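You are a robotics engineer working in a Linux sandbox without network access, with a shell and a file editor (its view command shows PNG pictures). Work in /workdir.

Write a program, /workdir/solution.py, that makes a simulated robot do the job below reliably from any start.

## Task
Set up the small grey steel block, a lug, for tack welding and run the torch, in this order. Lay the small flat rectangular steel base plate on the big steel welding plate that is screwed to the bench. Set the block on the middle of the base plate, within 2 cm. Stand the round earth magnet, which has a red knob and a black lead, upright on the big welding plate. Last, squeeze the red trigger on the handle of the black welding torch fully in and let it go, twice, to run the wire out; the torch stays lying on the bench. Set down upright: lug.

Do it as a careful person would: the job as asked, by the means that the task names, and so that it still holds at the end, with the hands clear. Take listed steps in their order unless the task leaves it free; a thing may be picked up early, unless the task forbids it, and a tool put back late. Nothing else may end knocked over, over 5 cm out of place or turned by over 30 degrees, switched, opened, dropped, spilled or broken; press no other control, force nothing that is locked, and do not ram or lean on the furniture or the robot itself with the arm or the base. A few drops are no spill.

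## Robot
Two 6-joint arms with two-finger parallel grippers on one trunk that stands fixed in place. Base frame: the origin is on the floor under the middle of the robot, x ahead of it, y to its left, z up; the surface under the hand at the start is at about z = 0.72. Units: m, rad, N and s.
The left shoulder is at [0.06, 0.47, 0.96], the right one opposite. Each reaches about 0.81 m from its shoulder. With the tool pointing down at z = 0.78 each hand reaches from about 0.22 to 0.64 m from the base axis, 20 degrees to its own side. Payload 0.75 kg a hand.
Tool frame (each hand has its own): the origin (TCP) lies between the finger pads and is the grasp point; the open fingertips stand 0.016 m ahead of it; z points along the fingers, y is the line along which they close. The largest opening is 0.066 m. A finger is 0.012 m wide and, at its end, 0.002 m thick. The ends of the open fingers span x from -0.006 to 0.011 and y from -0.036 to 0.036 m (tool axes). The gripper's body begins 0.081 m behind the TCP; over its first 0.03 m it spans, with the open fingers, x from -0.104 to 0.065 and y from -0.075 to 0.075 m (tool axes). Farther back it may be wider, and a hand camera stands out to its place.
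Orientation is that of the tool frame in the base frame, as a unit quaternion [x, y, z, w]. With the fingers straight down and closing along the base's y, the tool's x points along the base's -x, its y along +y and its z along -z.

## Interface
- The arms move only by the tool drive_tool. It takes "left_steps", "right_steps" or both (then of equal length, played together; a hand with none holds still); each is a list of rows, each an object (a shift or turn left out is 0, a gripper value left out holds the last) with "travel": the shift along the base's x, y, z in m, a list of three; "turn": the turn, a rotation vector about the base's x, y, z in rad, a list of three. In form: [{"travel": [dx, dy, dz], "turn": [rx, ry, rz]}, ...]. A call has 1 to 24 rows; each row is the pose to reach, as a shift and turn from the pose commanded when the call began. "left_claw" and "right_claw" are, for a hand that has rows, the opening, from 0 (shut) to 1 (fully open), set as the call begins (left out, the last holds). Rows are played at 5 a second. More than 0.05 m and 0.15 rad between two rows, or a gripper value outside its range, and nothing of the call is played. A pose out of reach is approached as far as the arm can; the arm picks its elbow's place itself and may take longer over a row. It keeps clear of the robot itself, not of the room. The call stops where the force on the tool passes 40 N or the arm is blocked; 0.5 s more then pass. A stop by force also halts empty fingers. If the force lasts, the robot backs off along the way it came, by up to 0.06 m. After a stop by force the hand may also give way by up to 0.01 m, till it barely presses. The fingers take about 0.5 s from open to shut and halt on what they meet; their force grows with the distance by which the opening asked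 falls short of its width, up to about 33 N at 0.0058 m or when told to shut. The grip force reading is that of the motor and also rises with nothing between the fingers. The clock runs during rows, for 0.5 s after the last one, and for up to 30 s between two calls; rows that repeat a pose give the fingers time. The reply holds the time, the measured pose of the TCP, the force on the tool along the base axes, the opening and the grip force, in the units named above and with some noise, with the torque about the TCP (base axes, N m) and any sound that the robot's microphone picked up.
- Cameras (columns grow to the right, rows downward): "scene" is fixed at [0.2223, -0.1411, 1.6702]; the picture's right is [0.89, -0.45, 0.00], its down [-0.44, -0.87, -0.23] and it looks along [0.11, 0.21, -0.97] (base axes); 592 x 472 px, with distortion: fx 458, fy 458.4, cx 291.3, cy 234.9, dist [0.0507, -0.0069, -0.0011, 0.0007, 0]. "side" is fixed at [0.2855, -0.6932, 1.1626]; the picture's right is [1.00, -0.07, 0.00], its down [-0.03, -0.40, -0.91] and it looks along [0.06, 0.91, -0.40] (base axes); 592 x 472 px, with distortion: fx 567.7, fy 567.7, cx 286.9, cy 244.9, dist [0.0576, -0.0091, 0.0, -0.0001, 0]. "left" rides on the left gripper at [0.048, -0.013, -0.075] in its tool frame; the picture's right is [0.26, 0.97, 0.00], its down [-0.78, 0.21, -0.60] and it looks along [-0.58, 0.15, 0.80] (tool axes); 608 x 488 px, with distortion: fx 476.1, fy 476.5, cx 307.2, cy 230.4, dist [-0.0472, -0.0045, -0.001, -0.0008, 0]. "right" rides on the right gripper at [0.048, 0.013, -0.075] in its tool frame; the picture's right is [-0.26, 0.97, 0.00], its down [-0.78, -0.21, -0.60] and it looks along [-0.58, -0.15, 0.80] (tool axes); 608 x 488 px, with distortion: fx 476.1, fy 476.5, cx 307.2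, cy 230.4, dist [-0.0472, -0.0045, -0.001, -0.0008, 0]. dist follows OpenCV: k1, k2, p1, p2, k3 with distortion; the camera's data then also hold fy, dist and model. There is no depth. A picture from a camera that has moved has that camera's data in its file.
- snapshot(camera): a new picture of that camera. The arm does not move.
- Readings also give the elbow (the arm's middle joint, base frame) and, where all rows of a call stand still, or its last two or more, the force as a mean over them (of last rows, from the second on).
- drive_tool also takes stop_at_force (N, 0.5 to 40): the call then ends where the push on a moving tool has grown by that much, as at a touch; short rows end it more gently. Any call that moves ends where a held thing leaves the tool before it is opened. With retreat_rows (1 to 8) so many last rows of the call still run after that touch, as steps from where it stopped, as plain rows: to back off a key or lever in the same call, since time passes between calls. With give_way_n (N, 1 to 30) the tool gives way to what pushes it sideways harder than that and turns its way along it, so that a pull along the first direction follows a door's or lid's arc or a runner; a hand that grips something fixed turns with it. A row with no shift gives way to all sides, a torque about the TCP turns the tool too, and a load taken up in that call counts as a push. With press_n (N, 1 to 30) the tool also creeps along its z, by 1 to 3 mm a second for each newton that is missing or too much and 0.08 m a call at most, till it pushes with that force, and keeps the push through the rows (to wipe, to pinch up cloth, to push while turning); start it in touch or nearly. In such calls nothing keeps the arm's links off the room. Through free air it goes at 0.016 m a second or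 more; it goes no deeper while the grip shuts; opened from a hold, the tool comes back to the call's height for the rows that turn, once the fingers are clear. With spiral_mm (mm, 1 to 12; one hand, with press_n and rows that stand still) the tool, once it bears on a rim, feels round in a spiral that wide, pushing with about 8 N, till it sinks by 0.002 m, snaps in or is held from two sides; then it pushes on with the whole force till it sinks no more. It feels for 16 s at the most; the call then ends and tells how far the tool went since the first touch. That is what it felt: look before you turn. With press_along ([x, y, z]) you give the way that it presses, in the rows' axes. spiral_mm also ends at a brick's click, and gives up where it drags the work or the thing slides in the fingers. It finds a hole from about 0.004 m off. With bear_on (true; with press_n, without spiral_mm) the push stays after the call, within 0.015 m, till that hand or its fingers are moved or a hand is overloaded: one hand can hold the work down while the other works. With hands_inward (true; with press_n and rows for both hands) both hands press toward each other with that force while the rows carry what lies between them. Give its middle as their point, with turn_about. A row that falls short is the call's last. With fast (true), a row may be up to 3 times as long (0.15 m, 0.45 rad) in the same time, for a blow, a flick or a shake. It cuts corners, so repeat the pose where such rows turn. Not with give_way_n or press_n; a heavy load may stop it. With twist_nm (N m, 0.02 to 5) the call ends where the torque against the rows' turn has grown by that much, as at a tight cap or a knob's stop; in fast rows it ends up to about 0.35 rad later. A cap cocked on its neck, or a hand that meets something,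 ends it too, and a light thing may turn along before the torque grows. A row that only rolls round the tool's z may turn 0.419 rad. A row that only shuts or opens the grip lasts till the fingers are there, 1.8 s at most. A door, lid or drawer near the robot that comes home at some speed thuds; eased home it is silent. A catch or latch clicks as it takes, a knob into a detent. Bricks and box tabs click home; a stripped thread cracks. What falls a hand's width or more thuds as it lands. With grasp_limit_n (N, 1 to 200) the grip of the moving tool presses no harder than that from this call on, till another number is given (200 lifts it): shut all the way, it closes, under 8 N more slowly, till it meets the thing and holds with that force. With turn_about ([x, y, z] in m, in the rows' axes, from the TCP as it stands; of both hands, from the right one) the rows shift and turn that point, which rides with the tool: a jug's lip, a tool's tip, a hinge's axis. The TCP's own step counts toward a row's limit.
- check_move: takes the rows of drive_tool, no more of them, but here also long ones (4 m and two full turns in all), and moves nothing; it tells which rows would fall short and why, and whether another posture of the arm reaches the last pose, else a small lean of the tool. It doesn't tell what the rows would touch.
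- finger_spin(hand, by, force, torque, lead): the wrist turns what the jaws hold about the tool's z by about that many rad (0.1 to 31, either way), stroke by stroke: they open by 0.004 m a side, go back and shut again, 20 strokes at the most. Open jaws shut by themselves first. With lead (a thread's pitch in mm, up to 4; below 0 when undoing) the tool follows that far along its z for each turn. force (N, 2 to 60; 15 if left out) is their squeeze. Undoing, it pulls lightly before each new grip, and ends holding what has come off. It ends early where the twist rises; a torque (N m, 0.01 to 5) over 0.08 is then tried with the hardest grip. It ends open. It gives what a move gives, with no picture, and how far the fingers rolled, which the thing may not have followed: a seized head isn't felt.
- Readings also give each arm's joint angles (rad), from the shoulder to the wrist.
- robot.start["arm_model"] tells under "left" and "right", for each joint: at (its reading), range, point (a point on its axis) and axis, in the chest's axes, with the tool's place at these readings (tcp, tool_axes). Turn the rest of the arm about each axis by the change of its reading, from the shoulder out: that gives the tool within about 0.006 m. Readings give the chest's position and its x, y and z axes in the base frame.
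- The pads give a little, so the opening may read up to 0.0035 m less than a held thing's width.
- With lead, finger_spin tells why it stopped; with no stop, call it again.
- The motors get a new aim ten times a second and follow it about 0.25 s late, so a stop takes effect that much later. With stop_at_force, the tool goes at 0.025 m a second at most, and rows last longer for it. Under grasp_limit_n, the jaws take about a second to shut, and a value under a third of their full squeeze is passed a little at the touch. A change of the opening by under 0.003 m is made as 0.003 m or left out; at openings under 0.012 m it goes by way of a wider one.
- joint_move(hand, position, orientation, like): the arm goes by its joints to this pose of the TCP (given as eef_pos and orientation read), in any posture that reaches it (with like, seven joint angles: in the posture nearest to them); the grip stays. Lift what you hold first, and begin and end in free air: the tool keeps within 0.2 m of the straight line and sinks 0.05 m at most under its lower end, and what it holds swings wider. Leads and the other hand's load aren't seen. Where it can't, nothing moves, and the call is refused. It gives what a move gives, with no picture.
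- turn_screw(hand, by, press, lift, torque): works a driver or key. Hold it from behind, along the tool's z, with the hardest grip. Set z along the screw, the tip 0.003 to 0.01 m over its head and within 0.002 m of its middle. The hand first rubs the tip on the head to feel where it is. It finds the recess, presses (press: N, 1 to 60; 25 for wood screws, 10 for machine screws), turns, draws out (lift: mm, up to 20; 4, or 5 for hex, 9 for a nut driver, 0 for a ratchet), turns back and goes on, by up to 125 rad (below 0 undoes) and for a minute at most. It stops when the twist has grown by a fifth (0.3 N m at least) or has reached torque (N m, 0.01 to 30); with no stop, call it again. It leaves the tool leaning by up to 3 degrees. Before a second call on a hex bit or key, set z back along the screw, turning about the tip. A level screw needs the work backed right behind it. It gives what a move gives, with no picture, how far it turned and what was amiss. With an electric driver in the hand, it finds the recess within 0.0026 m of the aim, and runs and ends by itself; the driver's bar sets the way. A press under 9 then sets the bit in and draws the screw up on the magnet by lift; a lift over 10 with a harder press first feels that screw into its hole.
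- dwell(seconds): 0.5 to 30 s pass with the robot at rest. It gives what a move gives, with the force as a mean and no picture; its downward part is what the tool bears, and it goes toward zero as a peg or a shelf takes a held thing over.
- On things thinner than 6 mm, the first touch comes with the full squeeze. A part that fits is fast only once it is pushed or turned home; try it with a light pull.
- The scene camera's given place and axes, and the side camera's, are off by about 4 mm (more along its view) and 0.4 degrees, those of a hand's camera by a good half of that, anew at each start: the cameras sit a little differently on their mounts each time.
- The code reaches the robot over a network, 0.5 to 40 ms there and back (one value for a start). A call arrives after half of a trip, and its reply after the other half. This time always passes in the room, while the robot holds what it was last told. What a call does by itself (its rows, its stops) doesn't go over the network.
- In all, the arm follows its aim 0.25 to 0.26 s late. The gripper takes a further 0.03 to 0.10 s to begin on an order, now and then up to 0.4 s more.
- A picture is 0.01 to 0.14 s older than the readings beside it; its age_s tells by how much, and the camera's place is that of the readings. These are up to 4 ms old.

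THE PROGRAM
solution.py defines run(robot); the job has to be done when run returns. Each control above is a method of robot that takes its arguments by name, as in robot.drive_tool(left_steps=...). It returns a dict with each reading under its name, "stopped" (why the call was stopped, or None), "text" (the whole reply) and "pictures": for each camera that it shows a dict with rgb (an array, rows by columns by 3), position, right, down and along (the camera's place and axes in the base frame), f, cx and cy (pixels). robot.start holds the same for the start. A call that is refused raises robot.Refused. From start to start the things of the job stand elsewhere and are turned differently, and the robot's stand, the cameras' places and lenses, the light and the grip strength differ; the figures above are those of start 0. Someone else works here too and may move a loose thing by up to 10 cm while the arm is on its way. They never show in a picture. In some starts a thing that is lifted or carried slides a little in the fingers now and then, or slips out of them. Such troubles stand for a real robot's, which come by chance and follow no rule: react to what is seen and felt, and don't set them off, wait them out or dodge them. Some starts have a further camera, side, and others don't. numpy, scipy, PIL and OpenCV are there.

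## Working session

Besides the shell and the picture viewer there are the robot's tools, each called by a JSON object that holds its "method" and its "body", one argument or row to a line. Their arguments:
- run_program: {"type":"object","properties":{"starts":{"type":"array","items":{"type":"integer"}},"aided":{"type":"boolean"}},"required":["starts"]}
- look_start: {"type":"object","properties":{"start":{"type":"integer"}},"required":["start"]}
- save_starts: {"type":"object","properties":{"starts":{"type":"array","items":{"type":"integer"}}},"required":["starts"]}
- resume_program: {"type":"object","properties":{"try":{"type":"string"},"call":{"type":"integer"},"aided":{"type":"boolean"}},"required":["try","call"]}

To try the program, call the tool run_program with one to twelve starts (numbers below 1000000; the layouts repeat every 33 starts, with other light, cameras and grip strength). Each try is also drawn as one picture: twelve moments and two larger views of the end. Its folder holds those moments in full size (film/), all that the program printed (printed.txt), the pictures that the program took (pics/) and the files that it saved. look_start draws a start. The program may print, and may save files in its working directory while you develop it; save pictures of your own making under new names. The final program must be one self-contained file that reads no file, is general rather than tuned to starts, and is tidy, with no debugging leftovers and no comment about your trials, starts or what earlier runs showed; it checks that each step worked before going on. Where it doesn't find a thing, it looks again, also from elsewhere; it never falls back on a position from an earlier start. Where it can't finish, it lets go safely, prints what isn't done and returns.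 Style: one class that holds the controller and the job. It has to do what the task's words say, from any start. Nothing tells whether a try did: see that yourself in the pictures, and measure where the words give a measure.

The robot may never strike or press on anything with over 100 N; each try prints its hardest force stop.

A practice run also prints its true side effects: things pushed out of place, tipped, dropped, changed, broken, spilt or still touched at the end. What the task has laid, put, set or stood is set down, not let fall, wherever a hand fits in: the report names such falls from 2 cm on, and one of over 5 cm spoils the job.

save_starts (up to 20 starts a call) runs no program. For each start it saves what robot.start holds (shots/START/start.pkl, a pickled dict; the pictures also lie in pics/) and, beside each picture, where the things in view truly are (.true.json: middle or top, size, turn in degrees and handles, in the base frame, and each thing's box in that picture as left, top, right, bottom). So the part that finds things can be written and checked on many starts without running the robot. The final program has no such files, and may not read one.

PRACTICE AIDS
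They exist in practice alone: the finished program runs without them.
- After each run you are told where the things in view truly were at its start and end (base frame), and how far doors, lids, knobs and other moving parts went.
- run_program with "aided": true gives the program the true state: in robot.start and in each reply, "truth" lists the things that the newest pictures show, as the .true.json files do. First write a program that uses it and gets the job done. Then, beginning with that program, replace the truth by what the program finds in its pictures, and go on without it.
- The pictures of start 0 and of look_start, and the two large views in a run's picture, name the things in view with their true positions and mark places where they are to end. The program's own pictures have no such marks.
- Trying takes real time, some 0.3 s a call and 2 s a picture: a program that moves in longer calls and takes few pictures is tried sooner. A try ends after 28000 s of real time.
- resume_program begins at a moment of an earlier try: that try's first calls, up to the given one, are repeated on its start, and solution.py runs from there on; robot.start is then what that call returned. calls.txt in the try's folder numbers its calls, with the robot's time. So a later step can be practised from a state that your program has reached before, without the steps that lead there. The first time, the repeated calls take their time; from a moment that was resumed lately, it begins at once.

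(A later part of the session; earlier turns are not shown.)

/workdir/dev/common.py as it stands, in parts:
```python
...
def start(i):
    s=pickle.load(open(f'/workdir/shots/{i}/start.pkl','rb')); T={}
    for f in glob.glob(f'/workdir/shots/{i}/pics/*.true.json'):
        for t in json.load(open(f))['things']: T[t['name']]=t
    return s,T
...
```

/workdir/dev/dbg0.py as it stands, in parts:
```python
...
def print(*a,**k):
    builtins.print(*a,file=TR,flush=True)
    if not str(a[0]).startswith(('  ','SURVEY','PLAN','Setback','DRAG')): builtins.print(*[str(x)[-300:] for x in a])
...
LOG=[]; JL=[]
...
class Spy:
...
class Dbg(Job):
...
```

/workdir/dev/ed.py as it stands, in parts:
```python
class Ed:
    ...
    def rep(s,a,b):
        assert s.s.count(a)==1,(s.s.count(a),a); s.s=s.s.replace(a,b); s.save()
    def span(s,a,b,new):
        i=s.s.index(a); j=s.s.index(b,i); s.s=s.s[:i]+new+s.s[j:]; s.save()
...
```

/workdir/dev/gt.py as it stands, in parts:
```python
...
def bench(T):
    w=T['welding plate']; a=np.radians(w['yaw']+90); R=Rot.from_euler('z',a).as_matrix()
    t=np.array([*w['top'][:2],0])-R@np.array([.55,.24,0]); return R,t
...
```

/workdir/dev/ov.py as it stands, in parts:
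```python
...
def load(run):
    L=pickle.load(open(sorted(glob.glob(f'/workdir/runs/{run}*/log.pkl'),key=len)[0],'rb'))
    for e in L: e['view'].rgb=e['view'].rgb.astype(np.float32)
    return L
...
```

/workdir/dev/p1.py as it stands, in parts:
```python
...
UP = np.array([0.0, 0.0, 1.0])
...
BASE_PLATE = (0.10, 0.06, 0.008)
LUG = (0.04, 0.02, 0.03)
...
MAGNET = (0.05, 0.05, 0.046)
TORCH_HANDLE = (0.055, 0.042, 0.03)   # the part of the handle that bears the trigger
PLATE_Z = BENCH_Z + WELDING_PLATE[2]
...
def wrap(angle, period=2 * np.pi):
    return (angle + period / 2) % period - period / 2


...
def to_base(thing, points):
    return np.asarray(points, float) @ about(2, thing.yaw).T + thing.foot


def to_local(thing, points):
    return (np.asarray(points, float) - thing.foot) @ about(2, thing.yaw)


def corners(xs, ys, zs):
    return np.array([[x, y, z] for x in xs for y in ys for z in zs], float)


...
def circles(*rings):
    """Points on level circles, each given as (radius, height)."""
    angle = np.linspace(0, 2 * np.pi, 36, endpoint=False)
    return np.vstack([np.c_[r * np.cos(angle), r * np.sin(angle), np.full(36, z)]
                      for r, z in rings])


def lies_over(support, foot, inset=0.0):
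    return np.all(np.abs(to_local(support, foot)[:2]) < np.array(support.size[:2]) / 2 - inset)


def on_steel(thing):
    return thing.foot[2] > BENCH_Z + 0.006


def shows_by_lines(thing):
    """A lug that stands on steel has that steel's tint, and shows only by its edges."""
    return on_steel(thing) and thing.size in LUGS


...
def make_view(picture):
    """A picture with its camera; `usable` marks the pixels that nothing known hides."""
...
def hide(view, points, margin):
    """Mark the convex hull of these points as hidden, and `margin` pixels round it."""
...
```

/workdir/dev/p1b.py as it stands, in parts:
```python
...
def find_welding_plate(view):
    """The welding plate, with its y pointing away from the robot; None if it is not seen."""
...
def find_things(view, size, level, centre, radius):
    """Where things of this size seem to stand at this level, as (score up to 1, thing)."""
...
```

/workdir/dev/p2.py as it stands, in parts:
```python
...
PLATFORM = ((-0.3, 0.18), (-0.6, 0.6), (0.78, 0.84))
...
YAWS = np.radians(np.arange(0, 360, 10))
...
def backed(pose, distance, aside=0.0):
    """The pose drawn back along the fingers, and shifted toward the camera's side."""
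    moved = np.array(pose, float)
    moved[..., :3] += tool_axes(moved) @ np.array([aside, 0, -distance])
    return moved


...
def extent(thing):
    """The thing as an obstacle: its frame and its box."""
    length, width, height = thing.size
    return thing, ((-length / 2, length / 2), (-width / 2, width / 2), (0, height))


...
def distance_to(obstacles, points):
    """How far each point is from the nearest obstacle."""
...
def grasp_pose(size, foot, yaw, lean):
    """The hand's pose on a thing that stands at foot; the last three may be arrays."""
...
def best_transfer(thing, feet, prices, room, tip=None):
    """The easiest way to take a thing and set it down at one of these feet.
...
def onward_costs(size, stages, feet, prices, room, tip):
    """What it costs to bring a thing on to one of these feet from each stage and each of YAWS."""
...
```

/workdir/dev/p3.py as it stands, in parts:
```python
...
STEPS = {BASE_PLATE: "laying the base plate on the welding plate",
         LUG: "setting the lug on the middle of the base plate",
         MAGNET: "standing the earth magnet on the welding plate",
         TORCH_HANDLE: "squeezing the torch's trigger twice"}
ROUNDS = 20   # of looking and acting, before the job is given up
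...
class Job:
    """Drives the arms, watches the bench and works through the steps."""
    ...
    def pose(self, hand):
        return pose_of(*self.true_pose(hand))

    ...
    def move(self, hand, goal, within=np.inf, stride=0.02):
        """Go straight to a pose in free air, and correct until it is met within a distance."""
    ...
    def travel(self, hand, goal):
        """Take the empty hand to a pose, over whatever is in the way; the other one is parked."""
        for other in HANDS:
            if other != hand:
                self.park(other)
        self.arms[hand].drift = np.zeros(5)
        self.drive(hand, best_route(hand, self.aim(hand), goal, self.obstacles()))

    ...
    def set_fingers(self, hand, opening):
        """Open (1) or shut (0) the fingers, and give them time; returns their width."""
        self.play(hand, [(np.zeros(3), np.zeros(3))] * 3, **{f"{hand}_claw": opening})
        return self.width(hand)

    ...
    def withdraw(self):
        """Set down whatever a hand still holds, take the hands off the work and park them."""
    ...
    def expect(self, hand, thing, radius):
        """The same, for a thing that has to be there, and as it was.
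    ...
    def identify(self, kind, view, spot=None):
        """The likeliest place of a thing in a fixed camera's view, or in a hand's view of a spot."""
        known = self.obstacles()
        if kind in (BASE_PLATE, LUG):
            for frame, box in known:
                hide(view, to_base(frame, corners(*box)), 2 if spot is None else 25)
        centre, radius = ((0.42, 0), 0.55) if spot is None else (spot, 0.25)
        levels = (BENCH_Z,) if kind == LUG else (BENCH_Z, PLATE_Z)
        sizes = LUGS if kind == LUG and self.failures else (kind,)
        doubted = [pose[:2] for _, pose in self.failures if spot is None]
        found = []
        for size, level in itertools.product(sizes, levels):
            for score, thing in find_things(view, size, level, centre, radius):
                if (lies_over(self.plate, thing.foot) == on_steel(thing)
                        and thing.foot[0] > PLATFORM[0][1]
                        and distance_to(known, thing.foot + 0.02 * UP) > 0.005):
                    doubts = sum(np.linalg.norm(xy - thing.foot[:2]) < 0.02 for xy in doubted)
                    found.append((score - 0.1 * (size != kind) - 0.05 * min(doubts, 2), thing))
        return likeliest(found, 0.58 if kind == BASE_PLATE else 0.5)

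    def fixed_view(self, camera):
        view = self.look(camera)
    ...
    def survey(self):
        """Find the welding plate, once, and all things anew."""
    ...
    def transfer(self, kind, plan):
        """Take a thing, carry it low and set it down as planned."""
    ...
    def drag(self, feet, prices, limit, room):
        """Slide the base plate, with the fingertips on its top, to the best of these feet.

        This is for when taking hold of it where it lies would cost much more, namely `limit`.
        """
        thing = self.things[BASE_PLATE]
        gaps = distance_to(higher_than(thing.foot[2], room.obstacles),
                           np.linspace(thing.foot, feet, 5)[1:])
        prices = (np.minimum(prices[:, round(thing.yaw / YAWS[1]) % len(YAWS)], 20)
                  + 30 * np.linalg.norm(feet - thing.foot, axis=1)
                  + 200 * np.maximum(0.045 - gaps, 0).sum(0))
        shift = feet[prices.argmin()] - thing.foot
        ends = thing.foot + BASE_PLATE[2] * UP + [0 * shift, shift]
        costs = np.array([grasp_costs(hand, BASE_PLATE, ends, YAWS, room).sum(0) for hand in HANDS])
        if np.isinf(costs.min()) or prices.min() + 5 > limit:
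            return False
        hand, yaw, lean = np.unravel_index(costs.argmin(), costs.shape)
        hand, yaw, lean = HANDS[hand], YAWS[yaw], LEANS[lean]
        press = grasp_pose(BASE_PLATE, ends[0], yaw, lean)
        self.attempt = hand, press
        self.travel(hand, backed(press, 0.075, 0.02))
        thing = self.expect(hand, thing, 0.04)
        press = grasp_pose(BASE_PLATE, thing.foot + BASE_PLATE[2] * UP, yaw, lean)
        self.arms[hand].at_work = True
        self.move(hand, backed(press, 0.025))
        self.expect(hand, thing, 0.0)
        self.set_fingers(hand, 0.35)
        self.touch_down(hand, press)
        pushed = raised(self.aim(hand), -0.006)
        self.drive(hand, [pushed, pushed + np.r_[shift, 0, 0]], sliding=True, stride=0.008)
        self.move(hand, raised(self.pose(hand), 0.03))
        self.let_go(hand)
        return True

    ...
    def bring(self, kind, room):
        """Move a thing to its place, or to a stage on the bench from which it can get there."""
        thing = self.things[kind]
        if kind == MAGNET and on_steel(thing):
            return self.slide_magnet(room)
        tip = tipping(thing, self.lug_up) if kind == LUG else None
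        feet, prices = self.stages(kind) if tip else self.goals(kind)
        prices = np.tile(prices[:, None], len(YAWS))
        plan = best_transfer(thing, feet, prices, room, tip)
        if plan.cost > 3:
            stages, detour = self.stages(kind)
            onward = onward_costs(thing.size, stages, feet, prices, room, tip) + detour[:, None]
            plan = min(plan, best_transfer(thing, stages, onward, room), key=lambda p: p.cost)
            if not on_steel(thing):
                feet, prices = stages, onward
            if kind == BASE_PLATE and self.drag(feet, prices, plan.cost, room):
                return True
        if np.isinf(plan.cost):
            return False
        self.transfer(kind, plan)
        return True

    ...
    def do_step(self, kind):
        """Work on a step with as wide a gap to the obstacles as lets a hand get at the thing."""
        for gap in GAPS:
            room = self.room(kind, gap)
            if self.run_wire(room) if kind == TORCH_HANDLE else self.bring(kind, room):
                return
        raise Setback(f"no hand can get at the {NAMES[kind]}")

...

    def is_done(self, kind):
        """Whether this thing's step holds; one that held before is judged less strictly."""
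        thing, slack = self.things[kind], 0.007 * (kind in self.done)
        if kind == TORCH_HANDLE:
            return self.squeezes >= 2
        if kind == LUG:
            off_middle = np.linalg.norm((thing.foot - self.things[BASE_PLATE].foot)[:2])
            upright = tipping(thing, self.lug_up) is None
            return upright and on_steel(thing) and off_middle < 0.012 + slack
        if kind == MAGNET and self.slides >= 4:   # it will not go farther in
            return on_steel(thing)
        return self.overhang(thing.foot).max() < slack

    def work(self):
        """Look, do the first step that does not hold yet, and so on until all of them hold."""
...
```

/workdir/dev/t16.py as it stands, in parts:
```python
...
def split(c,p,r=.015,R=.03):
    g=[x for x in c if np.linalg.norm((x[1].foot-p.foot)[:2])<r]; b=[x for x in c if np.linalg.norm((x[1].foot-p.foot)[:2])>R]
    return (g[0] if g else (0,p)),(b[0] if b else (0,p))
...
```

View /workdir/view/a.png

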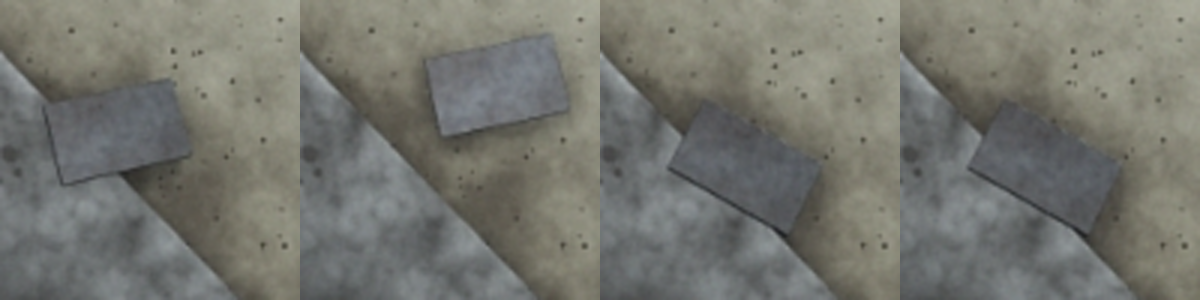

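```bash
cd /workdir/dev; mkdir -p old7; cp p1.py p1b.py p2.py p3.py old7/; cat > e51.py <<'E'
from ed import Ed
e=Ed('p1.py')
e.rep('''def on_steel(thing):''','''def borne_by(support, thing):
    """Whether a thing lies over a support; the base plate may also lie aslant on its rim."""
    spread = np.linspace(-0.5, 0.5, 5) * (thing.size == BASE_PLATE)
    points = to_base(thing, corners(spread, spread, (0,)) * thing.size)
    return any(lies_over(support, point, 0.003 * (thing.size == BASE_PLATE)) for point in points)


def on_steel(thing):''')
e=Ed('p3.py')
e.rep('''                if (lies_over(self.plate, thing.foot) == on_steel(thing)
''','''                if (borne_by(self.plate, thing) == on_steel(thing)
''')
e.rep('''        This is for when taking hold of it where it lies would cost much more, namely `limit`.
        """
        thing = self.things[BASE_PLATE]
''','''        This is for when taking hold of it where it lies would cost much more, namely `limit`.
        A plate that lies aslant would mislead the hand's camera; the scene camera has to do.
        """
        thing = self.things[BASE_PLATE]
''')
e.rep('''        self.travel(hand, backed(press, 0.075, 0.02))
        thing = self.expect(hand, thing, 0.04)
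        press = grasp_pose(BASE_PLATE, thing.foot + BASE_PLATE[2] * UP, yaw, lean)
        self.arms[hand].at_work = True
        self.move(hand, backed(press, 0.025))
        self.expect(hand, thing, 0.0)
        self.set_fingers(hand, 0.35)
''','''        self.travel(hand, backed(press, 0.075, 0.02))
        by_sight = not self.lies_aslant(thing)
        if by_sight:
            thing = self.expect(hand, thing, 0.04)
            press = grasp_pose(BASE_PLATE, thing.foot + BASE_PLATE[2] * UP, yaw, lean)
        self.arms[hand].at_work = True
        self.move(hand, backed(press, 0.025))
        if by_sight:
            self.expect(hand, thing, 0.0)
        self.set_fingers(hand, 0.35)
''')
e.rep('''        prices = np.tile(prices[:, None], len(YAWS))
        plan = best_transfer(thing, feet, prices, room, tip)
''','''        prices = np.tile(prices[:, None], len(YAWS))
        if self.lies_aslant(thing):
            spots = thing.foot + circles((0.06, -0.006), (0.08, -0.006), (0.1, -0.006))
            spots = spots[distance_to([extent(self.plate)], spots) > 0.07]
            return self.drag(spots, onward_costs(kind, spots, feet, prices, room, tip), np.inf, room)
        plan = best_transfer(thing, feet, prices, room, tip)
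''')
e.rep('''    def is_done(self, kind):''','''    def lies_aslant(self, thing):
        """Whether this is the base plate, with one end on the welding plate and one on the bench."""
        return (thing.size == BASE_PLATE and on_steel(thing)
                and not lies_over(self.plate, thing.foot, 0.004))

    def is_done(self, kind):''')
E
python e51.py; cat ed.py; cat > dbgr.py <<'E'


CASES={(0.308,0.267):((0.05,-0.165),20),(0.345,0.262):((0.12,-0.18),80),(0.427,0.219):((0.21,-0.08),45),(0.249,0.191):((0.0,-0.155),0),(0.417,-0.1):((0.04,-0.165),20),(0.294,0.232):((0.19,-0.165),30)}
def lay_aslant(J):
    J.withdraw(); J.survey()
    xy,yaw=CASES[min(CASES,key=lambda c:np.linalg.norm(J.things[LUG].foot[:2]-c))]
    for _ in range(8):
        try:
            J.withdraw(); J.survey(); base=J.things[BASE_PLATE]
            if J.lies_aslant(base): print('ASLANT at call',J.robot.n,J.robot.T['steel base plate'].get('tilt')); return
            room=J.room(BASE_PLATE,.004); feet=to_base(J.plate,np.array([[*xy,.012]]))
            prices=2*np.abs(wrap(YAWS-J.plate.yaw-np.radians(yaw),np.pi))[None]
            plan=best_transfer(base,feet,prices,room)
            if plan.cost>7: J.do_step(BASE_PLATE); continue
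            J.transfer(BASE_PLATE,plan)
        except Setback as s: print('Setback',s); J.failures.append(J.attempt or (None,np.zeros(5)))
def run(robot):
    t0=time.time(); J=Dbg(Spy(robot))
    try:
        lay_aslant(J)
        for k in (LUG,MAGNET,TORCH_HANDLE): del STEPS[k]
        global ROUNDS; ROUNDS=7
        J.work()
    except Exception: print(traceback.format_exc())
    pickle.dump(LOG,open('log.pkl','wb')); print('real',round(time.time()-t0),'calls',J.robot.n,'clock',J.reading['clock'])
E
git diff --no-index --stat old7/p3.py p3.py | tail -1; cat p1.py p1b.py p2.py p3.py dbg0.py dbgr.py > ../solution.py; python -c "exec(open('../solution.py').read())"; rm -f trace.txt
```

```text
class Ed:
    def __init__(s,f): s.f=f; s.s=open(f).read()
    def rep(s,a,b):
        assert s.s.count(a)==1,(s.s.count(a),a); s.s=s.s.replace(a,b); s.save()
    def span(s,a,b,new):
        i=s.s.index(a); j=s.s.index(b,i); s.s=s.s[:i]+new+s.s[j:]; s.save()
    def save(s): open(s.f,'w').write(s.s)bash: git: command not found
```

```bash
cd /workdir/dev; cat > e52.py <<'E'
from ed import Ed
e=Ed('p1.py')
e.span('def borne_by(support','def on_steel(thing)','')
e.rep('''def shows_by_lines(thing):''','''def fits_level(plate, thing):
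    """Whether a thing's height fits its place; the base plate may also lie aslant on the rim."""
    if not on_steel(thing):
        return not lies_over(plate, thing.foot)
    spread = np.linspace(-0.47, 0.47, 5) if thing.size == BASE_PLATE else (0,)
    underside = to_base(thing, corners(spread, spread, (0,)) * thing.size)
    return any(lies_over(plate, point) for point in underside)


def shows_by_lines(thing):''')
e=Ed('p3.py')
e.rep('''                if (borne_by(self.plate, thing) == on_steel(thing)
                        and thing.foot[0] > PLATFORM[0][1]
''','''                if (fits_level(self.plate, thing) and thing.foot[0] > PLATFORM[0][1]
''')
E
python e52.py; cat > t51.py <<'E'
import pickle,glob,json,sys
from multiprocessing import Pool
exec(''.join(open('/workdir/dev/'+f).read() for f in ('p1.py','p1b.py','p2.py','p3.py')))
def one(d):
    s=pickle.load(open(d+'/start.pkl','rb')); J=Job(SimpleNamespace(start=s))
    T={t['name']:t for t in (lambda x:x['things'] if isinstance(x,dict) else x)(json.load(open(glob.glob(d+'/**/*scene.true.json',recursive=True)[0])))}
    v=make_view(s['pictures']['scene']); hide(v,corners(*PLATFORM),2); J.plate=find_welding_plate(v)
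    if J.plate is None: return d,'noW'
    out=[]
    found=[(sc,t) for sc,t in find_things(v,BASE_PLATE,PLATE_Z,(0.42,0),.55) if fits_level(J.plate,t)]
    b=T.get('steel base plate'); sc,t=max(found,key=lambda p:p[0],default=(0,None))
    return d.split('/')[-1],round(sc,2),t and (to_local(J.plate,t.foot)[:2]*1000).round().tolist(),b and (to_local(J.plate,np.array(b['centre']))[:2]*1000).round().tolist()
with Pool(4) as p:
    for r in p.map(one,sorted(glob.glob('/workdir/shots/*'))): print(r,end=' ')
E
timeout 550 python t51.py
```

```text
('0', 0.99, [-254.0, -76.0], [196.0, -269.0]) ('1', 0.97, [-216.0, -79.0], [173.0, -246.0]) ('10', 1.0, [-237.0, -41.0], [288.0, -261.0]) ('100', 0.99, [-250.0, -45.0], [170.0, -231.0]) ('1000', 1.0, [-239.0, -48.0], [284.0, -242.0]) ('11', 1.0, [-239.0, -48.0], [255.0, -375.0]) ('12', 1.0, [-246.0, -50.0], [156.0, -251.0]) ('13', 1.0, [-238.0, -42.0], [362.0, -281.0]) ('14', 1.0, [-246.0, -50.0], [350.0, -339.0]) ('15', 1.0, [-244.0, -43.0], [113.0, -290.0]) ('16', 0.66, [-225.0, -110.0], [171.0, -376.0]) ('17', 0.87, [-115.0, -187.0], [375.0, -229.0]) ('18', 0.8, [-253.0, -49.0], [293.0, -350.0]) ('19', 1.0, [-240.0, -27.0], [199.0, -326.0]) ('2', 1.0, [-242.0, -42.0], [220.0, -376.0]) ('20', 1.0, [-241.0, -30.0], [195.0, -379.0]) ('21', 0.72, [220.0, 53.0], [591.0, -415.0]) ('22', 1.0, [-237.0, -35.0], [127.0, -322.0]) ('23', 1.0, [-245.0, -48.0], [263.0, -327.0]) ('24', 0.8, [-251.0, -28.0], [143.0, -211.0]) ('25', 1.0, [-238.0, -32.0], [192.0, -219.0]) ('26', 1.0, [-241.0, -42.0], [286.0, -345.0]) ('27', 1.0, [-235.0, -40.0], [137.0, -372.0]) ('28', 0.58, [157.0, 116.0], [144.0, -348.0]) ('29', 0.98, [-235.0, -35.0], [217.0, -355.0]) ('3', 0.8, [-239.0, -49.0], [313.0, -309.0]) ('30', 1.0, [-240.0, -44.0], [96.0, -394.0]) ('31',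 0.58, [-197.0, -97.0], [157.0, -251.0]) ('32', 1.0, [-239.0, -32.0], [163.0, -262.0]) ('33', 1.0, [-241.0, -41.0], [193.0, -264.0]) ('34', 0.99, [-250.0, -27.0], [172.0, -235.0]) ('4', 1.0, [-244.0, -55.0], [241.0, -275.0]) ('45', 0.82, [-223.0, -113.0], [156.0, -251.0]) ('5', 0.69, [-219.0, 41.0], [-818.0, 58.0]) ('6', 1.0, [-240.0, -23.0], [197.0, -257.0]) ('66', 0.99, [-239.0, -62.0], [182.0, -261.0]) ('7', 1.0, [-237.0, -34.0], [154.0, -294.0]) ('78', 0.8, [-236.0, -45.0], [153.0, -247.0]) ('8', 0.8, [-238.0, -58.0], [318.0, -307.0]) ('9', 1.0, [-241.0, -27.0], [167.0, -344.0]) 
```

```bash
cd /workdir/dev; cat > t51.py <<'E'
import pickle,glob,json,sys
from multiprocessing import Pool
exec(''.join(open('/workdir/dev/'+f).read() for f in ('p1.py','p1b.py','p2.py','p3.py')))
LAST={}
_lik=likeliest
def likeliest(found,least):
    LAST['found']=found; return _lik(found,least)
def one(d):
    s=pickle.load(open(d+'/start.pkl','rb')); J=Job(SimpleNamespace(start=s))
    v=make_view(s['pictures']['scene']); hide(v,corners(*PLATFORM),2); J.plate=find_welding_plate(v)
    if J.plate is None: return d,'noW'
    for k in (TORCH_HANDLE,MAGNET):
        t=J.identify(k,v)
        if t: J.things[k]=t
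    J.identify(BASE_PLATE,v); F=LAST['found']
    sc,t=max([p for p in F if J.lies_aslant(p[1])],key=lambda p:p[0],default=(0,None))
    return d.split('/')[-1],round(sc,2),sc>.5 and (to_local(J.plate,t.foot)[:2]*1000).round().tolist(),round(max([p[0] for p in F if not on_steel(p[1])],default=0),2)
with Pool(4) as p:
    for r in p.map(one,sorted(glob.glob('/workdir/shots/*'))): print(*r,end=' | ')
E
timeout 550 python t51.py
```

```text
0 0.43 False 0.98 | 1 0.57 [-198.0, -135.0] 0.98 | 10 0.55 [-172.0, -194.0] 0.6 | 100 0.46 False 0.98 | 1000 0.41 False 0.93 | 11 0.53 [-142.0, -182.0] 0.98 | 12 0.49 False 0.63 | 13 0.58 [238.0, -128.0] 0.98 | 14 0.33 False 0.58 | 15 0.51 [-166.0, -148.0] 0.98 | 16 0.35 False 0.98 | 17 0.87 [-115.0, -187.0] 0.98 | 18 0.61 [91.0, -200.0] 0.98 | 19 0.35 False 0.98 | 2 0.36 False 0.94 | 20 0.47 False 0.88 | 21 0.79 [244.0, -55.0] 0.9 | 22 0.37 False 0.98 | 23 0.85 [-211.0, -197.0] 0.95 | 24 0.54 [-105.0, -170.0] 0.98 | 25 0.4 False 0.98 | 26 0.57 [-211.0, -161.0] 0.98 | 27 0.4 False 0.79 | 28 0.41 False 0.98 | 29 0.7 [219.0, -170.0] 0.98 | 3 0.38 False 0.98 | 30 0.47 False 0.78 | 31 0.39 False 0.82 | 32 0.43 False 0.98 | 33 0.4 False 0.98 | 34 0.49 False 0.98 | 4 0.36 False 0.98 | 45 0.43 False 0.98 | 5 0.8 [-213.0, -155.0] 0.98 | 6 0.38 False 0.98 | 66 0.39 False 0.95 | 7 0.79 [241.0, -181.0] 0.98 | 78 0.4 False 0.98 | 8 0.39 False 0.98 | 9 0.42 False 0.98 | 
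```

```bash
cd /workdir/dev; cat > e53.py <<'E'
from ed import Ed
e=Ed('p3.py')
e.span('''        doubted = [pose[:2] for _, pose in self.failures if spot is None]''','''        return likeliest(found, 0.58 if''','''        doubted = [pose[:2] for _, pose in self.failures if spot is None]
        may_have_fallen = self.failures and kind not in self.done
        found = []
        for size, level in itertools.product(sizes, levels):
            for score, thing in find_things(view, size, level, centre, radius):
                if (fits_level(self.plate, thing) and thing.foot[0] > PLATFORM[0][1]
                        and (may_have_fallen or not self.lies_aslant(thing))
                        and distance_to(known, thing.foot + 0.02 * UP) > 0.005):
                    doubts = sum(np.linalg.norm(xy - thing.foot[:2]) < 0.02 for xy in doubted)
                    score -= 0.1 * (size != kind) + 0.15 * self.lies_aslant(thing)
                    found.append((score - 0.05 * min(doubts, 2), thing))
''')
e=Ed('dbgr.py')
e.rep("J.transfer(BASE_PLATE,plan)\n","J.transfer(BASE_PLATE,plan); J.failures.append((None,np.zeros(5)))\n")
E
python e53.py; cat p1.py p1b.py p2.py p3.py dbg0.py dbgr.py > ../solution.py; python -c "exec(open('../solution.py').read())"; rm -f trace.txt
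```

```text
(no output)
```

{"method": "run_program", "body": {
  "starts": [66,46,65,62,45,41],
  "aided": true
}}

```text
start 66: the program ran to its end; ended at 201 s after 71 calls; force stops 0; side effects: none; picture: runs/037_start66/film.png
truly, at the start (base frame, m): steel base plate middle [0.292, 0.04, 0.724], turned 98.0 degrees; welding plate top [0.55, 0.24, 0.732], turned -90.0 degrees; steel lug middle [0.308, 0.267, 0.735], turned 147.0 degrees; steel base plate top top [0.292, 0.04, 0.728], turned 98.0 degrees; earth magnet middle [0.577, -0.094, 0.743], turned 29.0 degrees; torch trigger middle [0.444, -0.206, 0.735], slid to -0.0 (shut 0.0, open 0.005); welding torch middle [0.435, -0.186, 0.735], turned -90.0 degrees; drive wheel middle [0.65, -0.165, 0.85], turned to 0.0 degrees (shut 0.0, open 360.0); bench grinder start button middle [0.572, -0.249, 0.765], slid to -0.0 (shut 0.0, open 0.005); bench grinder stop button middle [0.572, -0.293, 0.765], slid to -0.0 (shut 0.0, open 0.005); earth lead middle [0.565, -0.267, 0.736]; pliers middle [0.552, 0.477, 0.728], turned 5.0 degrees; quench pot middle [0.785, -0.075, 0.773], turned -90.0 degrees; welder power switch middle [0.529, -0.556, 0.841], turned to 90.0 degrees (shut 0.0, open 90.0)
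truly, at the end (base frame, m): steel base plate middle [0.486, 0.302, 0.736], turned 113.0 degrees; welding plate top [0.55, 0.24, 0.732], turned -90.0 degrees; steel lug middle [0.308, 0.267, 0.735], turned 147.0 degrees; steel base plate top top [0.486, 0.302, 0.74], turned 113.0 degrees; earth magnet middle [0.577, -0.094, 0.743], turned 29.0 degrees; torch trigger middle [0.444, -0.206, 0.735], slid to -0.0 (shut 0.0, open 0.005)
truly, parts that move: torch trigger slides from 0 (shut) to 5 (open) mm: -0 at the start, -0 to -0 on the way, -0 at the end; drive wheel turns from 0 (shut) to 360 (open) degrees: 0 at the start, 0 to 0 on the way, 0 at the end; bench grinder start button slides from 0 (shut) to 5 (open) mm: -0 at the start, -0 to -0 on the way, -0 at the end; bench grinder stop button slides from 0 (shut) to 5 (open) mm: -0 at the start, -0 to -0 on the way, -0 at the end; welder power switch turns from 0 (shut) to 90 (open) degrees: 90 at the start, 90 to 90 on the way, 90 at the end
ASLANT at call 30 10
The job is done.
real 254 calls 71 clock 201.2

start 46: the program ran to its end; ended at 504 s after 184 calls; force stops 0; side effects: none; picture: runs/037_start46/film.png
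truly, at the start (base frame, m): steel base plate middle [0.285, -0.126, 0.724], turned -15.0 degrees; welding plate top [0.55, 0.24, 0.732], turned -90.0 degrees; steel lug middle [0.345, 0.262, 0.735], turned -109.0 degrees; steel base plate top top [0.285, -0.126, 0.728], turned -15.0 degrees; earth magnet middle [0.553, 0.005, 0.743], turned 6.0 degrees; torch trigger middle [0.444, -0.207, 0.735], slid to -0.0 (shut 0.0, open 0.005); welding torch middle [0.435, -0.186, 0.735], turned -90.0 degrees; bench grinder start button middle [0.572, -0.249, 0.765], slid to -0.0 (shut 0.0, open 0.005); drive wheel middle [0.65, -0.165, 0.85], turned to 0.0 degrees (shut 0.0, open 360.0); bench grinder stop button middle [0.572, -0.293, 0.765], slid to -0.0 (shut 0.0, open 0.005); earth lead middle [0.577, -0.324, 0.727]; welder power switch middle [0.529, -0.556, 0.841], turned to 90.0 degrees (shut 0.0, open 90.0)
truly, at the end (base frame, m): steel base plate middle [0.488, 0.313, 0.736], turned -9.0 degrees; welding plate top [0.55, 0.24, 0.732], turned -90.0 degrees; steel lug middle [0.345, 0.262, 0.735], turned -109.0 degrees; steel base plate top top [0.488, 0.313, 0.74], turned -9.0 degrees; earth magnet middle [0.553, 0.005, 0.743], turned 6.0 degrees; torch trigger middle [0.444, -0.207, 0.735], slid to -0.0 (shut 0.0, open 0.005)
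truly, parts that move: torch trigger slides from 0 (shut) to 5 (open) mm: -0 at the start, -0 to -0 on the way, -0 at the end; bench grinder start button slides from 0 (shut) to 5 (open) mm: -0 at the start, -0 to -0 on the way, -0 at the end; drive wheel turns from 0 (shut) to 360 (open) degrees: 0 at the start, 0 to 0 on the way, 0 at the end; bench grinder stop button slides from 0 (shut) to 5 (open) mm: -0 at the start, -0 to -0 on the way, -0 at the end; welder power switch turns from 0 (shut) to 90 (open) degrees: 90 at the start, 90 to 90 on the way, 90 at the end
ASLANT at call 98 9
The job is done.
real 549 calls 184 clock 504.5

start 65: the program ran to its end; ended at 916 s after 241 calls; force stops 0; side effects: none; picture: runs/037_start65/film.png
truly, at the start (base frame, m): steel base plate middle [0.347, 0.022, 0.724], turned 41.0 degrees; welding plate top [0.6, 0.19, 0.732], turned -90.0 degrees; steel lug middle [0.427, 0.219, 0.735], turned 29.0 degrees; steel base plate top top [0.347, 0.022, 0.728], turned 41.0 degrees; earth magnet middle [0.581, -0.082, 0.743], turned -93.0 degrees; torch trigger middle [0.494, -0.257, 0.735], slid to -0.0 (shut 0.0, open 0.005); welding torch middle [0.485, -0.236, 0.735], turned -90.0 degrees; drive wheel middle [0.7, -0.215, 0.85], turned to 0.0 degrees (shut 0.0, open 360.0); bench grinder start button middle [0.622, -0.299, 0.765], slid to -0.0 (shut 0.0, open 0.005); bench grinder stop button middle [0.622, -0.343, 0.765], slid to -0.0 (shut 0.0, open 0.005); earth lead middle [0.564, -0.404, 0.739]
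truly, at the end (base frame, m): steel base plate middle [0.604, 0.2, 0.736], turned 38.0 degrees; welding plate top [0.6, 0.19, 0.732], turned -90.0 degrees; steel lug middle [0.427, 0.219, 0.735], turned 29.0 degrees; steel base plate top top [0.604, 0.2, 0.74], turned 38.0 degrees; earth magnet middle [0.581, -0.082, 0.743], turned -93.0 degrees; torch trigger middle [0.494, -0.257, 0.735], slid to -0.0 (shut 0.0, open 0.005)
truly, parts that move: torch trigger slides from 0 (shut) to 5 (open) mm: -0 at the start, -0 to -0 on the way, -0 at the end; drive wheel turns from 0 (shut) to 360 (open) degrees: 0 at the start, 0 to 0 on the way, 0 at the end; bench grinder start button slides from 0 (shut) to 5 (open) mm: -0 at the start, -0 to -0 on the way, -0 at the end; bench grinder stop button slides from 0 (shut) to 5 (open) mm: -0 at the start, -0 to -0 on the way, -0 at the end
The job is done.
real 750 calls 241 clock 915.7

start 62: the program ran to its end; ended at 376 s after 143 calls; force stops 2, the hardest at 40 N; side effects: none; picture: runs/037_start62/film.png
truly, at the start (base frame, m): steel base plate middle [0.251, 0.06, 0.724], turned 97.0 degrees; welding plate top [0.6, 0.29, 0.732], turned -90.0 degrees; steel lug middle [0.249, 0.191, 0.735], turned -171.0 degrees; steel base plate top top [0.251, 0.06, 0.728], turned 97.0 degrees; earth magnet middle [0.587, 0.02, 0.743], turned 121.0 degrees; torch trigger middle [0.494, -0.157, 0.735], slid to -0.0 (shut 0.0, open 0.005); welding torch middle [0.485, -0.136, 0.735], turned -90.0 degrees; pliers middle [0.602, 0.527, 0.728], turned 5.0 degrees; bench grinder start button middle [0.622, -0.199, 0.765], slid to -0.0 (shut 0.0, open 0.005)
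truly, at the end (base frame, m): steel base plate middle [0.54, 0.359, 0.736], turned 94.0 degrees; welding plate top [0.6, 0.29, 0.732], turned -90.0 degrees; steel lug middle [0.249, 0.191, 0.735], turned -171.0 degrees; steel base plate top top [0.54, 0.359, 0.74], turned 94.0 degrees; earth magnet middle [0.587, 0.02, 0.743], turned 121.0 degrees; torch trigger middle [0.494, -0.157, 0.735], slid to -0.0 (shut 0.0, open 0.005)
truly, parts that move: torch trigger slides from 0 (shut) to 5 (open) mm: -0 at the start, -0 to -0 on the way, -0 at the end; bench grinder start button slides from 0 (shut) to 5 (open) mm: -0 at the start, -0 to -0 on the way, -0 at the end; bench grinder stop button slides from 0 (shut) to 5 (open) mm: -0 at the start, -0 to -0 on the way, -0 at the end; drive wheel turns from 0 (shut) to 360 (open) degrees: 0 at the start, 0 to 0 on the way, 0 at the end; bench scale tare button slides from 0 (shut) to 2 (open) mm: -0 at the start, -0 to -0 on the way, -0 at the end
ASLANT at call 49 17
The job is done.
real 423 calls 143 clock 375.9

start 45: the program ran to its end; ended at 463 s after 126 calls; force stops 0; side effects: none; picture: runs/037_start45/film.png
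truly, at the start (base frame, m): steel base plate middle [0.417, -0.311, 0.724], turned 9.0 degrees; welding plate top [0.7, -0.361, 0.732], turned -135.0 degrees; steel lug middle [0.417, -0.1, 0.735], turned 157.0 degrees; steel base plate top top [0.417, -0.311, 0.728], turned 9.0 degrees; earth magnet middle [0.483, -0.552, 0.743], turned 61.0 degrees; torch trigger middle [0.309, -0.601, 0.735], slid to -0.0 (shut 0.0, open 0.005); welding torch middle [0.318, -0.581, 0.735], turned -135.0 degrees; earth lead middle [0.326, -0.675, 0.753]; drive wheel middle [0.484, -0.718, 0.85], turned to 0.0 degrees (shut 0.0, open 360.0); bench grinder start button middle [0.37, -0.722, 0.765], slid to -0.0 (shut 0.0, open 0.005); bench grinder stop button middle [0.339, -0.753, 0.765], slid to -0.0 (shut 0.0, open 0.005)
truly, at the end (base frame, m): steel base plate middle [0.63, -0.355, 0.736], turned -160.0 degrees; welding plate top [0.7, -0.361, 0.732], turned -135.0 degrees; steel lug middle [0.417, -0.1, 0.735], turned 157.0 degrees; steel base plate top top [0.63, -0.355, 0.74], turned -160.0 degrees; earth magnet middle [0.483, -0.552, 0.743], turned 61.0 degrees; torch trigger middle [0.309, -0.601, 0.735], slid to -0.0 (shut 0.0, open 0.005)
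truly, parts that move: torch trigger slides from 0 (shut) to 5 (open) mm: -0 at the start, -0 to -0 on the way, -0 at the end; drive wheel turns from 0 (shut) to 360 (open) degrees: 0 at the start, 0 to 0 on the way, 0 at the end; bench grinder start button slides from 0 (shut) to 5 (open) mm: -0 at the start, -0 to -0 on the way, -0 at the end; bench grinder stop button slides from 0 (shut) to 5 (open) mm: -0 at the start, -0 to -0 on the way, -0 at the end
ASLANT at call 39 14
The job is done.
real 436 calls 126 clock 463.3

start 41: the program ran to its end; ended at 430 s after 123 calls; force stops 0; side effects: none; picture: runs/037_start41/film.png
truly, at the start (base frame, m): steel base plate middle [0.255, -0.128, 0.724], turned 137.0 degrees; welding plate top [0.55, 0.19, 0.732], turned -90.0 degrees; steel lug middle [0.294, 0.232, 0.735], turned 99.0 degrees; steel base plate top top [0.255, -0.128, 0.728], turned 137.0 degrees; earth magnet middle [0.575, -0.146, 0.743], turned -119.0 degrees; torch trigger middle [0.444, -0.256, 0.735], slid to -0.0 (shut 0.0, open 0.005); welding torch middle [0.435, -0.236, 0.735], turned -90.0 degrees; drive wheel middle [0.65, -0.215, 0.85], turned to 0.0 degrees (shut 0.0, open 360.0); bench grinder start button middle [0.572, -0.299, 0.765], slid to -0.0 (shut 0.0, open 0.005); bench grinder stop button middle [0.572, -0.343, 0.765], slid to -0.0 (shut 0.0, open 0.005); earth lead middle [0.51, -0.408, 0.743]; quench pot middle [0.785, -0.125, 0.773], turned -90.0 degrees
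truly, at the end (base frame, m): steel base plate middle [0.493, 0.266, 0.736], turned 92.0 degrees; welding plate top [0.55, 0.19, 0.732], turned -90.0 degrees; steel lug middle [0.294, 0.232, 0.735], turned 99.0 degrees; steel base plate top top [0.493, 0.266, 0.74], turned 92.0 degrees; earth magnet middle [0.575, -0.146, 0.743], turned -119.0 degrees; torch trigger middle [0.444, -0.256, 0.735], slid to -0.0 (shut 0.0, open 0.005)
truly, parts that move: torch trigger slides from 0 (shut) to 5 (open) mm: -0 at the start, -0 to -0 on the way, -0 at the end; drive wheel turns from 0 (shut) to 360 (open) degrees: 0 at the start, 0 to 0 on the way, 0 at the end; bench grinder start button slides from 0 (shut) to 5 (open) mm: -0 at the start, -0 to -0 on the way, -0 at the end; bench grinder stop button slides from 0 (shut) to 5 (open) mm: -0 at the start, -0 to -0 on the way, -0 at the end; bench scale tare button slides from 0 (shut) to 2 (open) mm: -0 at the start, -0 to -0 on the way, -0 at the end
ASLANT at call 38 17
The job is done.
real 415 calls 123 clock 430.3
```

```bash
cd /workdir/dev; for s in 46 65 62 45 41; do echo == $s; grep -E "Setback|^PLAN|DRAG|ASLANT" /workdir/runs/037_start$s/trace.txt | sed -E 's/steel base plate//; s/ +/ /g; s/Setback:? the \w+ hand stopped in row [0-9]+ \(\w+ hand\): (.{20}).*/!!\1/; s/turn.*goal//' | cut -c1-70 | tr '\n' ';' ; echo; done; python tr.py 037_start62 50 95 | cut -c1-110 | grep -E " T$|Setb|DRAG|fingers"
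```

```text
== 46
DRAG False;PLAN right cost 2.3  (280.0,-20.0,720) 130.0;!!the held thing left ;DRAG False;PLAN right cost 3.5  (280.0,10.0,720) 110.0;Setback the hand does not see the thing as it was;DRAG False;PLAN right cost 3.9  (280.0,40.0,720) 110.0;PLAN left cost 0.2  (379.2,107.7,732) 170.0;ASLANT at call 98 9;DRAG True;DRAG True;DRAG True;PLAN left cost -0.2  (489.0,307.8,732) 170.0;
== 65
PLAN left cost 1.1  (533.5,282.5,732) 40.0;PLAN left cost 0.3  (533.5,282.5,732) 40.0;Setback the fingers shut to 0.0 m;DRAG True;DRAG True;DRAG True;DRAG True;DRAG True;DRAG True;
== 62
DRAG True;PLAN left cost 0.4  (453.6,274.1,732) 90.0;ASLANT at call 49 17;!!the force on the too;!!the force on the too;DRAG True;DRAG True;PLAN left cost -0.2  (538.0,354.8,732) 90.0;
== 45
PLAN right cost 1.2  (560.4,-289.7,732) 240.0;ASLANT at call 39 14;DRAG True;DRAG True;PLAN right cost 2.4  (627.5,-356.9,732) 20.0;
== 41
PLAN right cost 2.9  (393.5,-5.0,732) 100.0;ASLANT at call 38 17;DRAG True;DRAG True;PLAN left cost 1.1  (489.4,264.7,732) 90.0;
#56 fingers 0.35 w 23.1 grip 0.1 at (447,274,782) 0.1 -0.1
57 l 448,273,764 0,0 d1,0,-1 F-9,5,6 e1.53 w23 T
58 l 448,273,759 -0,0 d1,0,-1 F-14,7,8 e1.53 w23 T
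59 l 448,273,754 0,0 d2,-0,4 F-14,8,15 e1.53 w22 T
60 l 448,273,749 0,0 d2,-0,9 F-19,11,25 e1.53 w22 T
#62 fingers 1.0 w 66.0 grip 0.0 at (449,271,758) 0.2 0.1
#71 fingers 0.35 w 23.5 grip 0.1 at (441,266,779) -170.0 0.3
72 l 443,266,764 190,0 d-1,0,-2 F0,-1,6 e1.55 w24 T
73 l 443,266,759 -170,0 d-1,0,-0 F-5,3,8 e1.55 w23 T
74 l 443,266,754 -170,0 d-1,-0,4 F-9,3,17 e1.55 w22 T
75 l 443,266,749 -170,0 d-1,-0,9 F-20,12,25 e1.54 w22 T
#77 fingers 1.0 w 65.6 grip 0.2 at (441,265,759) -170.5 0.3
#87 fingers 0.35 w 23.1 grip 0.1 at (450,254,780) 90.0 0.2
88 l 450,251,764 90,0 d-3,0,-2 F-8,5,5 e1.49 w23 T
89 l 450,251,759 90,0 d-2,1,2 F-13,9,11 e1.49 w22 T
90 l 450,251,754 90,0 d2,-1,7 F-4,3,14 e1.47 w22 T
#93 fingers 1.0 w 66.0 grip 0.1 at (391,196,780) 90.2 -0.7
DRAG True
```

```bash
cd /workdir/dev; python tr.py 037_start46 95 150 s | cut -c1-110 | grep -E " T$|Setb|DRAG|fingers|base plate| 0\.[0-9]+ *$|^[0-9]+ l" | head -40; python tr.py 037_start65 20 110 s | cut -c1-120 | grep -E "Setb|DRAG|PLAN|base plate|sight|fingers 0"| head -40
```

```text
95 l 321,274,841 330,-10 d-1,3,2 F-10,6,2 e1.84 w66
#96 sight (342,260,720) 75.0 -> None share 0.29 tilt [0. 0. 0.] rise 0.0
97 l 365,274,841 210,-10 d0,-0,-1 F10,-9,-4 e1.88 w66
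99 l 0,210,970 -103,0 d-0,-1,-1 F1,-3,-8 e1.96 w66
SURVEY #100 steel base plate (383,110,732) 172.5 0.79/0.54 (676,70,732) 135.0
101 l 321,274,841 330,-10 d0,-0,2 F-10,6,1 e1.83 w66
#102 sight (342,260,720) 75.0 -> None share 0.27 tilt [0. 0. 0.] rise 0.0
103 l 365,274,841 210,-10 d1,1,-1 F11,-7,-5 e1.88 w66
106 l 367,111,831 0,0 d-0,-2,2 F-10,12,1 e1.32 w66
107 l 387,111,781 0,0 d-1,1,-1 F-10,10,4 e1.29 w66
#108 fingers 0.35 w 22.7 grip 0.1 at (387,111,780) -0.0 0.1
109 l 387,111,764 0,0 d1,1,0 F-11,11,5 e1.28 w23 T
110 l 387,111,759 0,0 d2,-0,1 F-7,7,6 e1.27 w23 T
111 l 387,111,754 0,0 d2,-1,5 F-12,14,11 e1.27 w22 T
112 l 328,121,742 0,0 d8,-4,11 F12,-10,1 e1.49 w23
113 l 336,117,783 0,1 d2,-1,0 F-2,1,-8 e1.47 w23
#114 fingers 1.0 w 66.0 grip 0.1 at (338,115,784) 0.5 1.0
115 l 339,116,845 0,1 d-0,1,1 F-1,2,-10 e1.44 w66
DRAG True
116 l 0,210,970 -103,0 d0,-1,-1 F-2,-11,0 e1.96 w66
SURVEY #117 steel base plate (369,118,732) 135.0 0.83/0.52 (673,69,732) 127.5
118 l 321,274,841 330,-10 d-2,1,-0 F-9,6,2 e1.84 w66
#119 sight (342,260,720) 75.0 -> None share 0.26 tilt [0. 0. 0.] rise 0.0
120 l 365,274,841 210,-10 d-0,0,0 F11,-8,-4 e1.88 w66
123 l 353,119,831 0,0 d0,-0,-0 F-8,11,3 e1.40 w66
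124 l 373,119,781 0,0 d-0,-2,1 F-10,10,4 e1.36 w66
#125 fingers 0.35 w 22.9 grip 0.1 at (374,117,782) -0.0 0.1
126 l 373,119,764 0,0 d1,1,-0 F2,-3,4 e1.36 w23 T
127 l 373,119,759 0,-0 d1,1,0 F2,-3,5 e1.36 w23 T
128 l 373,119,754 0,0 d0,1,2 F-2,2,10 e1.37 w23 T
129 l 373,119,749 0,0 d1,1,7 F-8,9,16 e1.36 w22 T
130 l 327,157,737 0,0 d8,-6,11 F12,-11,2 e1.62 w23
131 l 335,152,778 1,1 d1,0,-1 F-1,3,-9 e1.62 w23
#132 fingers 1.0 w 65.7 grip 0.1 at (336,151,777) 1.0 1.4
133 l 336,152,838 1,1 d0,1,1 F-0,1,-8 e1.59 w66
DRAG True
134 l 0,210,970 -103,0 d0,2,-0 F-1,-11,0 e1.96 w66
SURVEY #135 steel base plate (355,127,732) 157.5 0.84/0.52 (670,67,732) 127.5
136 l 321,274,841 330,-10 d-0,-2,-1 F-7,6,4 e1.82 w66
#137 sight (342,260,720) 75.0 -> None share 0.27 tilt [0. 0. 0.] rise 0.0
#22 fingers 0.0 w 59.7 grip 22.2 at (340,9,737) -142.2 0.2
SURVEY #43 steel base plate (530,280,732) 45.0 0.86/0.53 (716,12,732) 127.5
PLAN steel base plate left cost 0.3 turn 180 lean 0 goal (533,282,732) 40.0
#48 sight (530,280,732) 45.0 -> (538,285,732) 40.0 share 0.85 tilt [-0.2 0.2 0. ] rise 1.5
#51 sight (538,285,732) 40.0 -> (537,286,732) 38.8 share 0.58 tilt [-0.3 0.5 0. ] rise -0.8
#53 sight (537,286,732) 38.8 -> (540,289,732) 37.0 share 0.58 tilt [0.3 0.9 0. ] rise -4.5
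#57 fingers 0.0 w 0.0 grip 17.5 at (535,285,743) -143.5 -0.1
Setback the fingers shut to 0.0 m
SURVEY #64 steel base plate (585,199,732) 45.0 0.87/0.54 (715,14,732) 127.5
#66 sight (420,210,720) 30.0 -> (428,211,720) 25.2 share 1.00 tilt [-1. -0.2 -0. ] rise 1.6
#73 sight (585,199,732) 45.0 -> (593,203,732) 40.3 share 0.87 tilt [-0.7 0.5 0. ] rise 1.4
#76 sight (593,203,732) 40.3 -> (590,203,732) 40.3 share 0.89 tilt [-0.3 1.3 0. ] rise 1.6
#77 fingers 0.35 w 23.4 grip 0.1 at (581,216,776) 130.0 -18.7
DRAG True
SURVEY #92 steel base plate (595,195,732) 37.5 0.93/0.52 (714,10,732) 127.5
#94 sight (419,212,720) 30.0 -> (428,211,720) 25.3 share 1.00 tilt [-1.2 -0.2 0. ] rise 1.3
#101 sight (595,195,732) 37.5 -> (603,197,732) 36.4 share 0.89 tilt [-1. 0.3 0. ] rise 1.5
#104 sight (603,197,732) 36.4 -> (599,197,732) 36.3 share 0.88 tilt [-0.8 1. 0. ] rise 1.2
#105 fingers 0.35 w 23.4 grip 0.1 at (590,211,776) 129.8 -18.8
```

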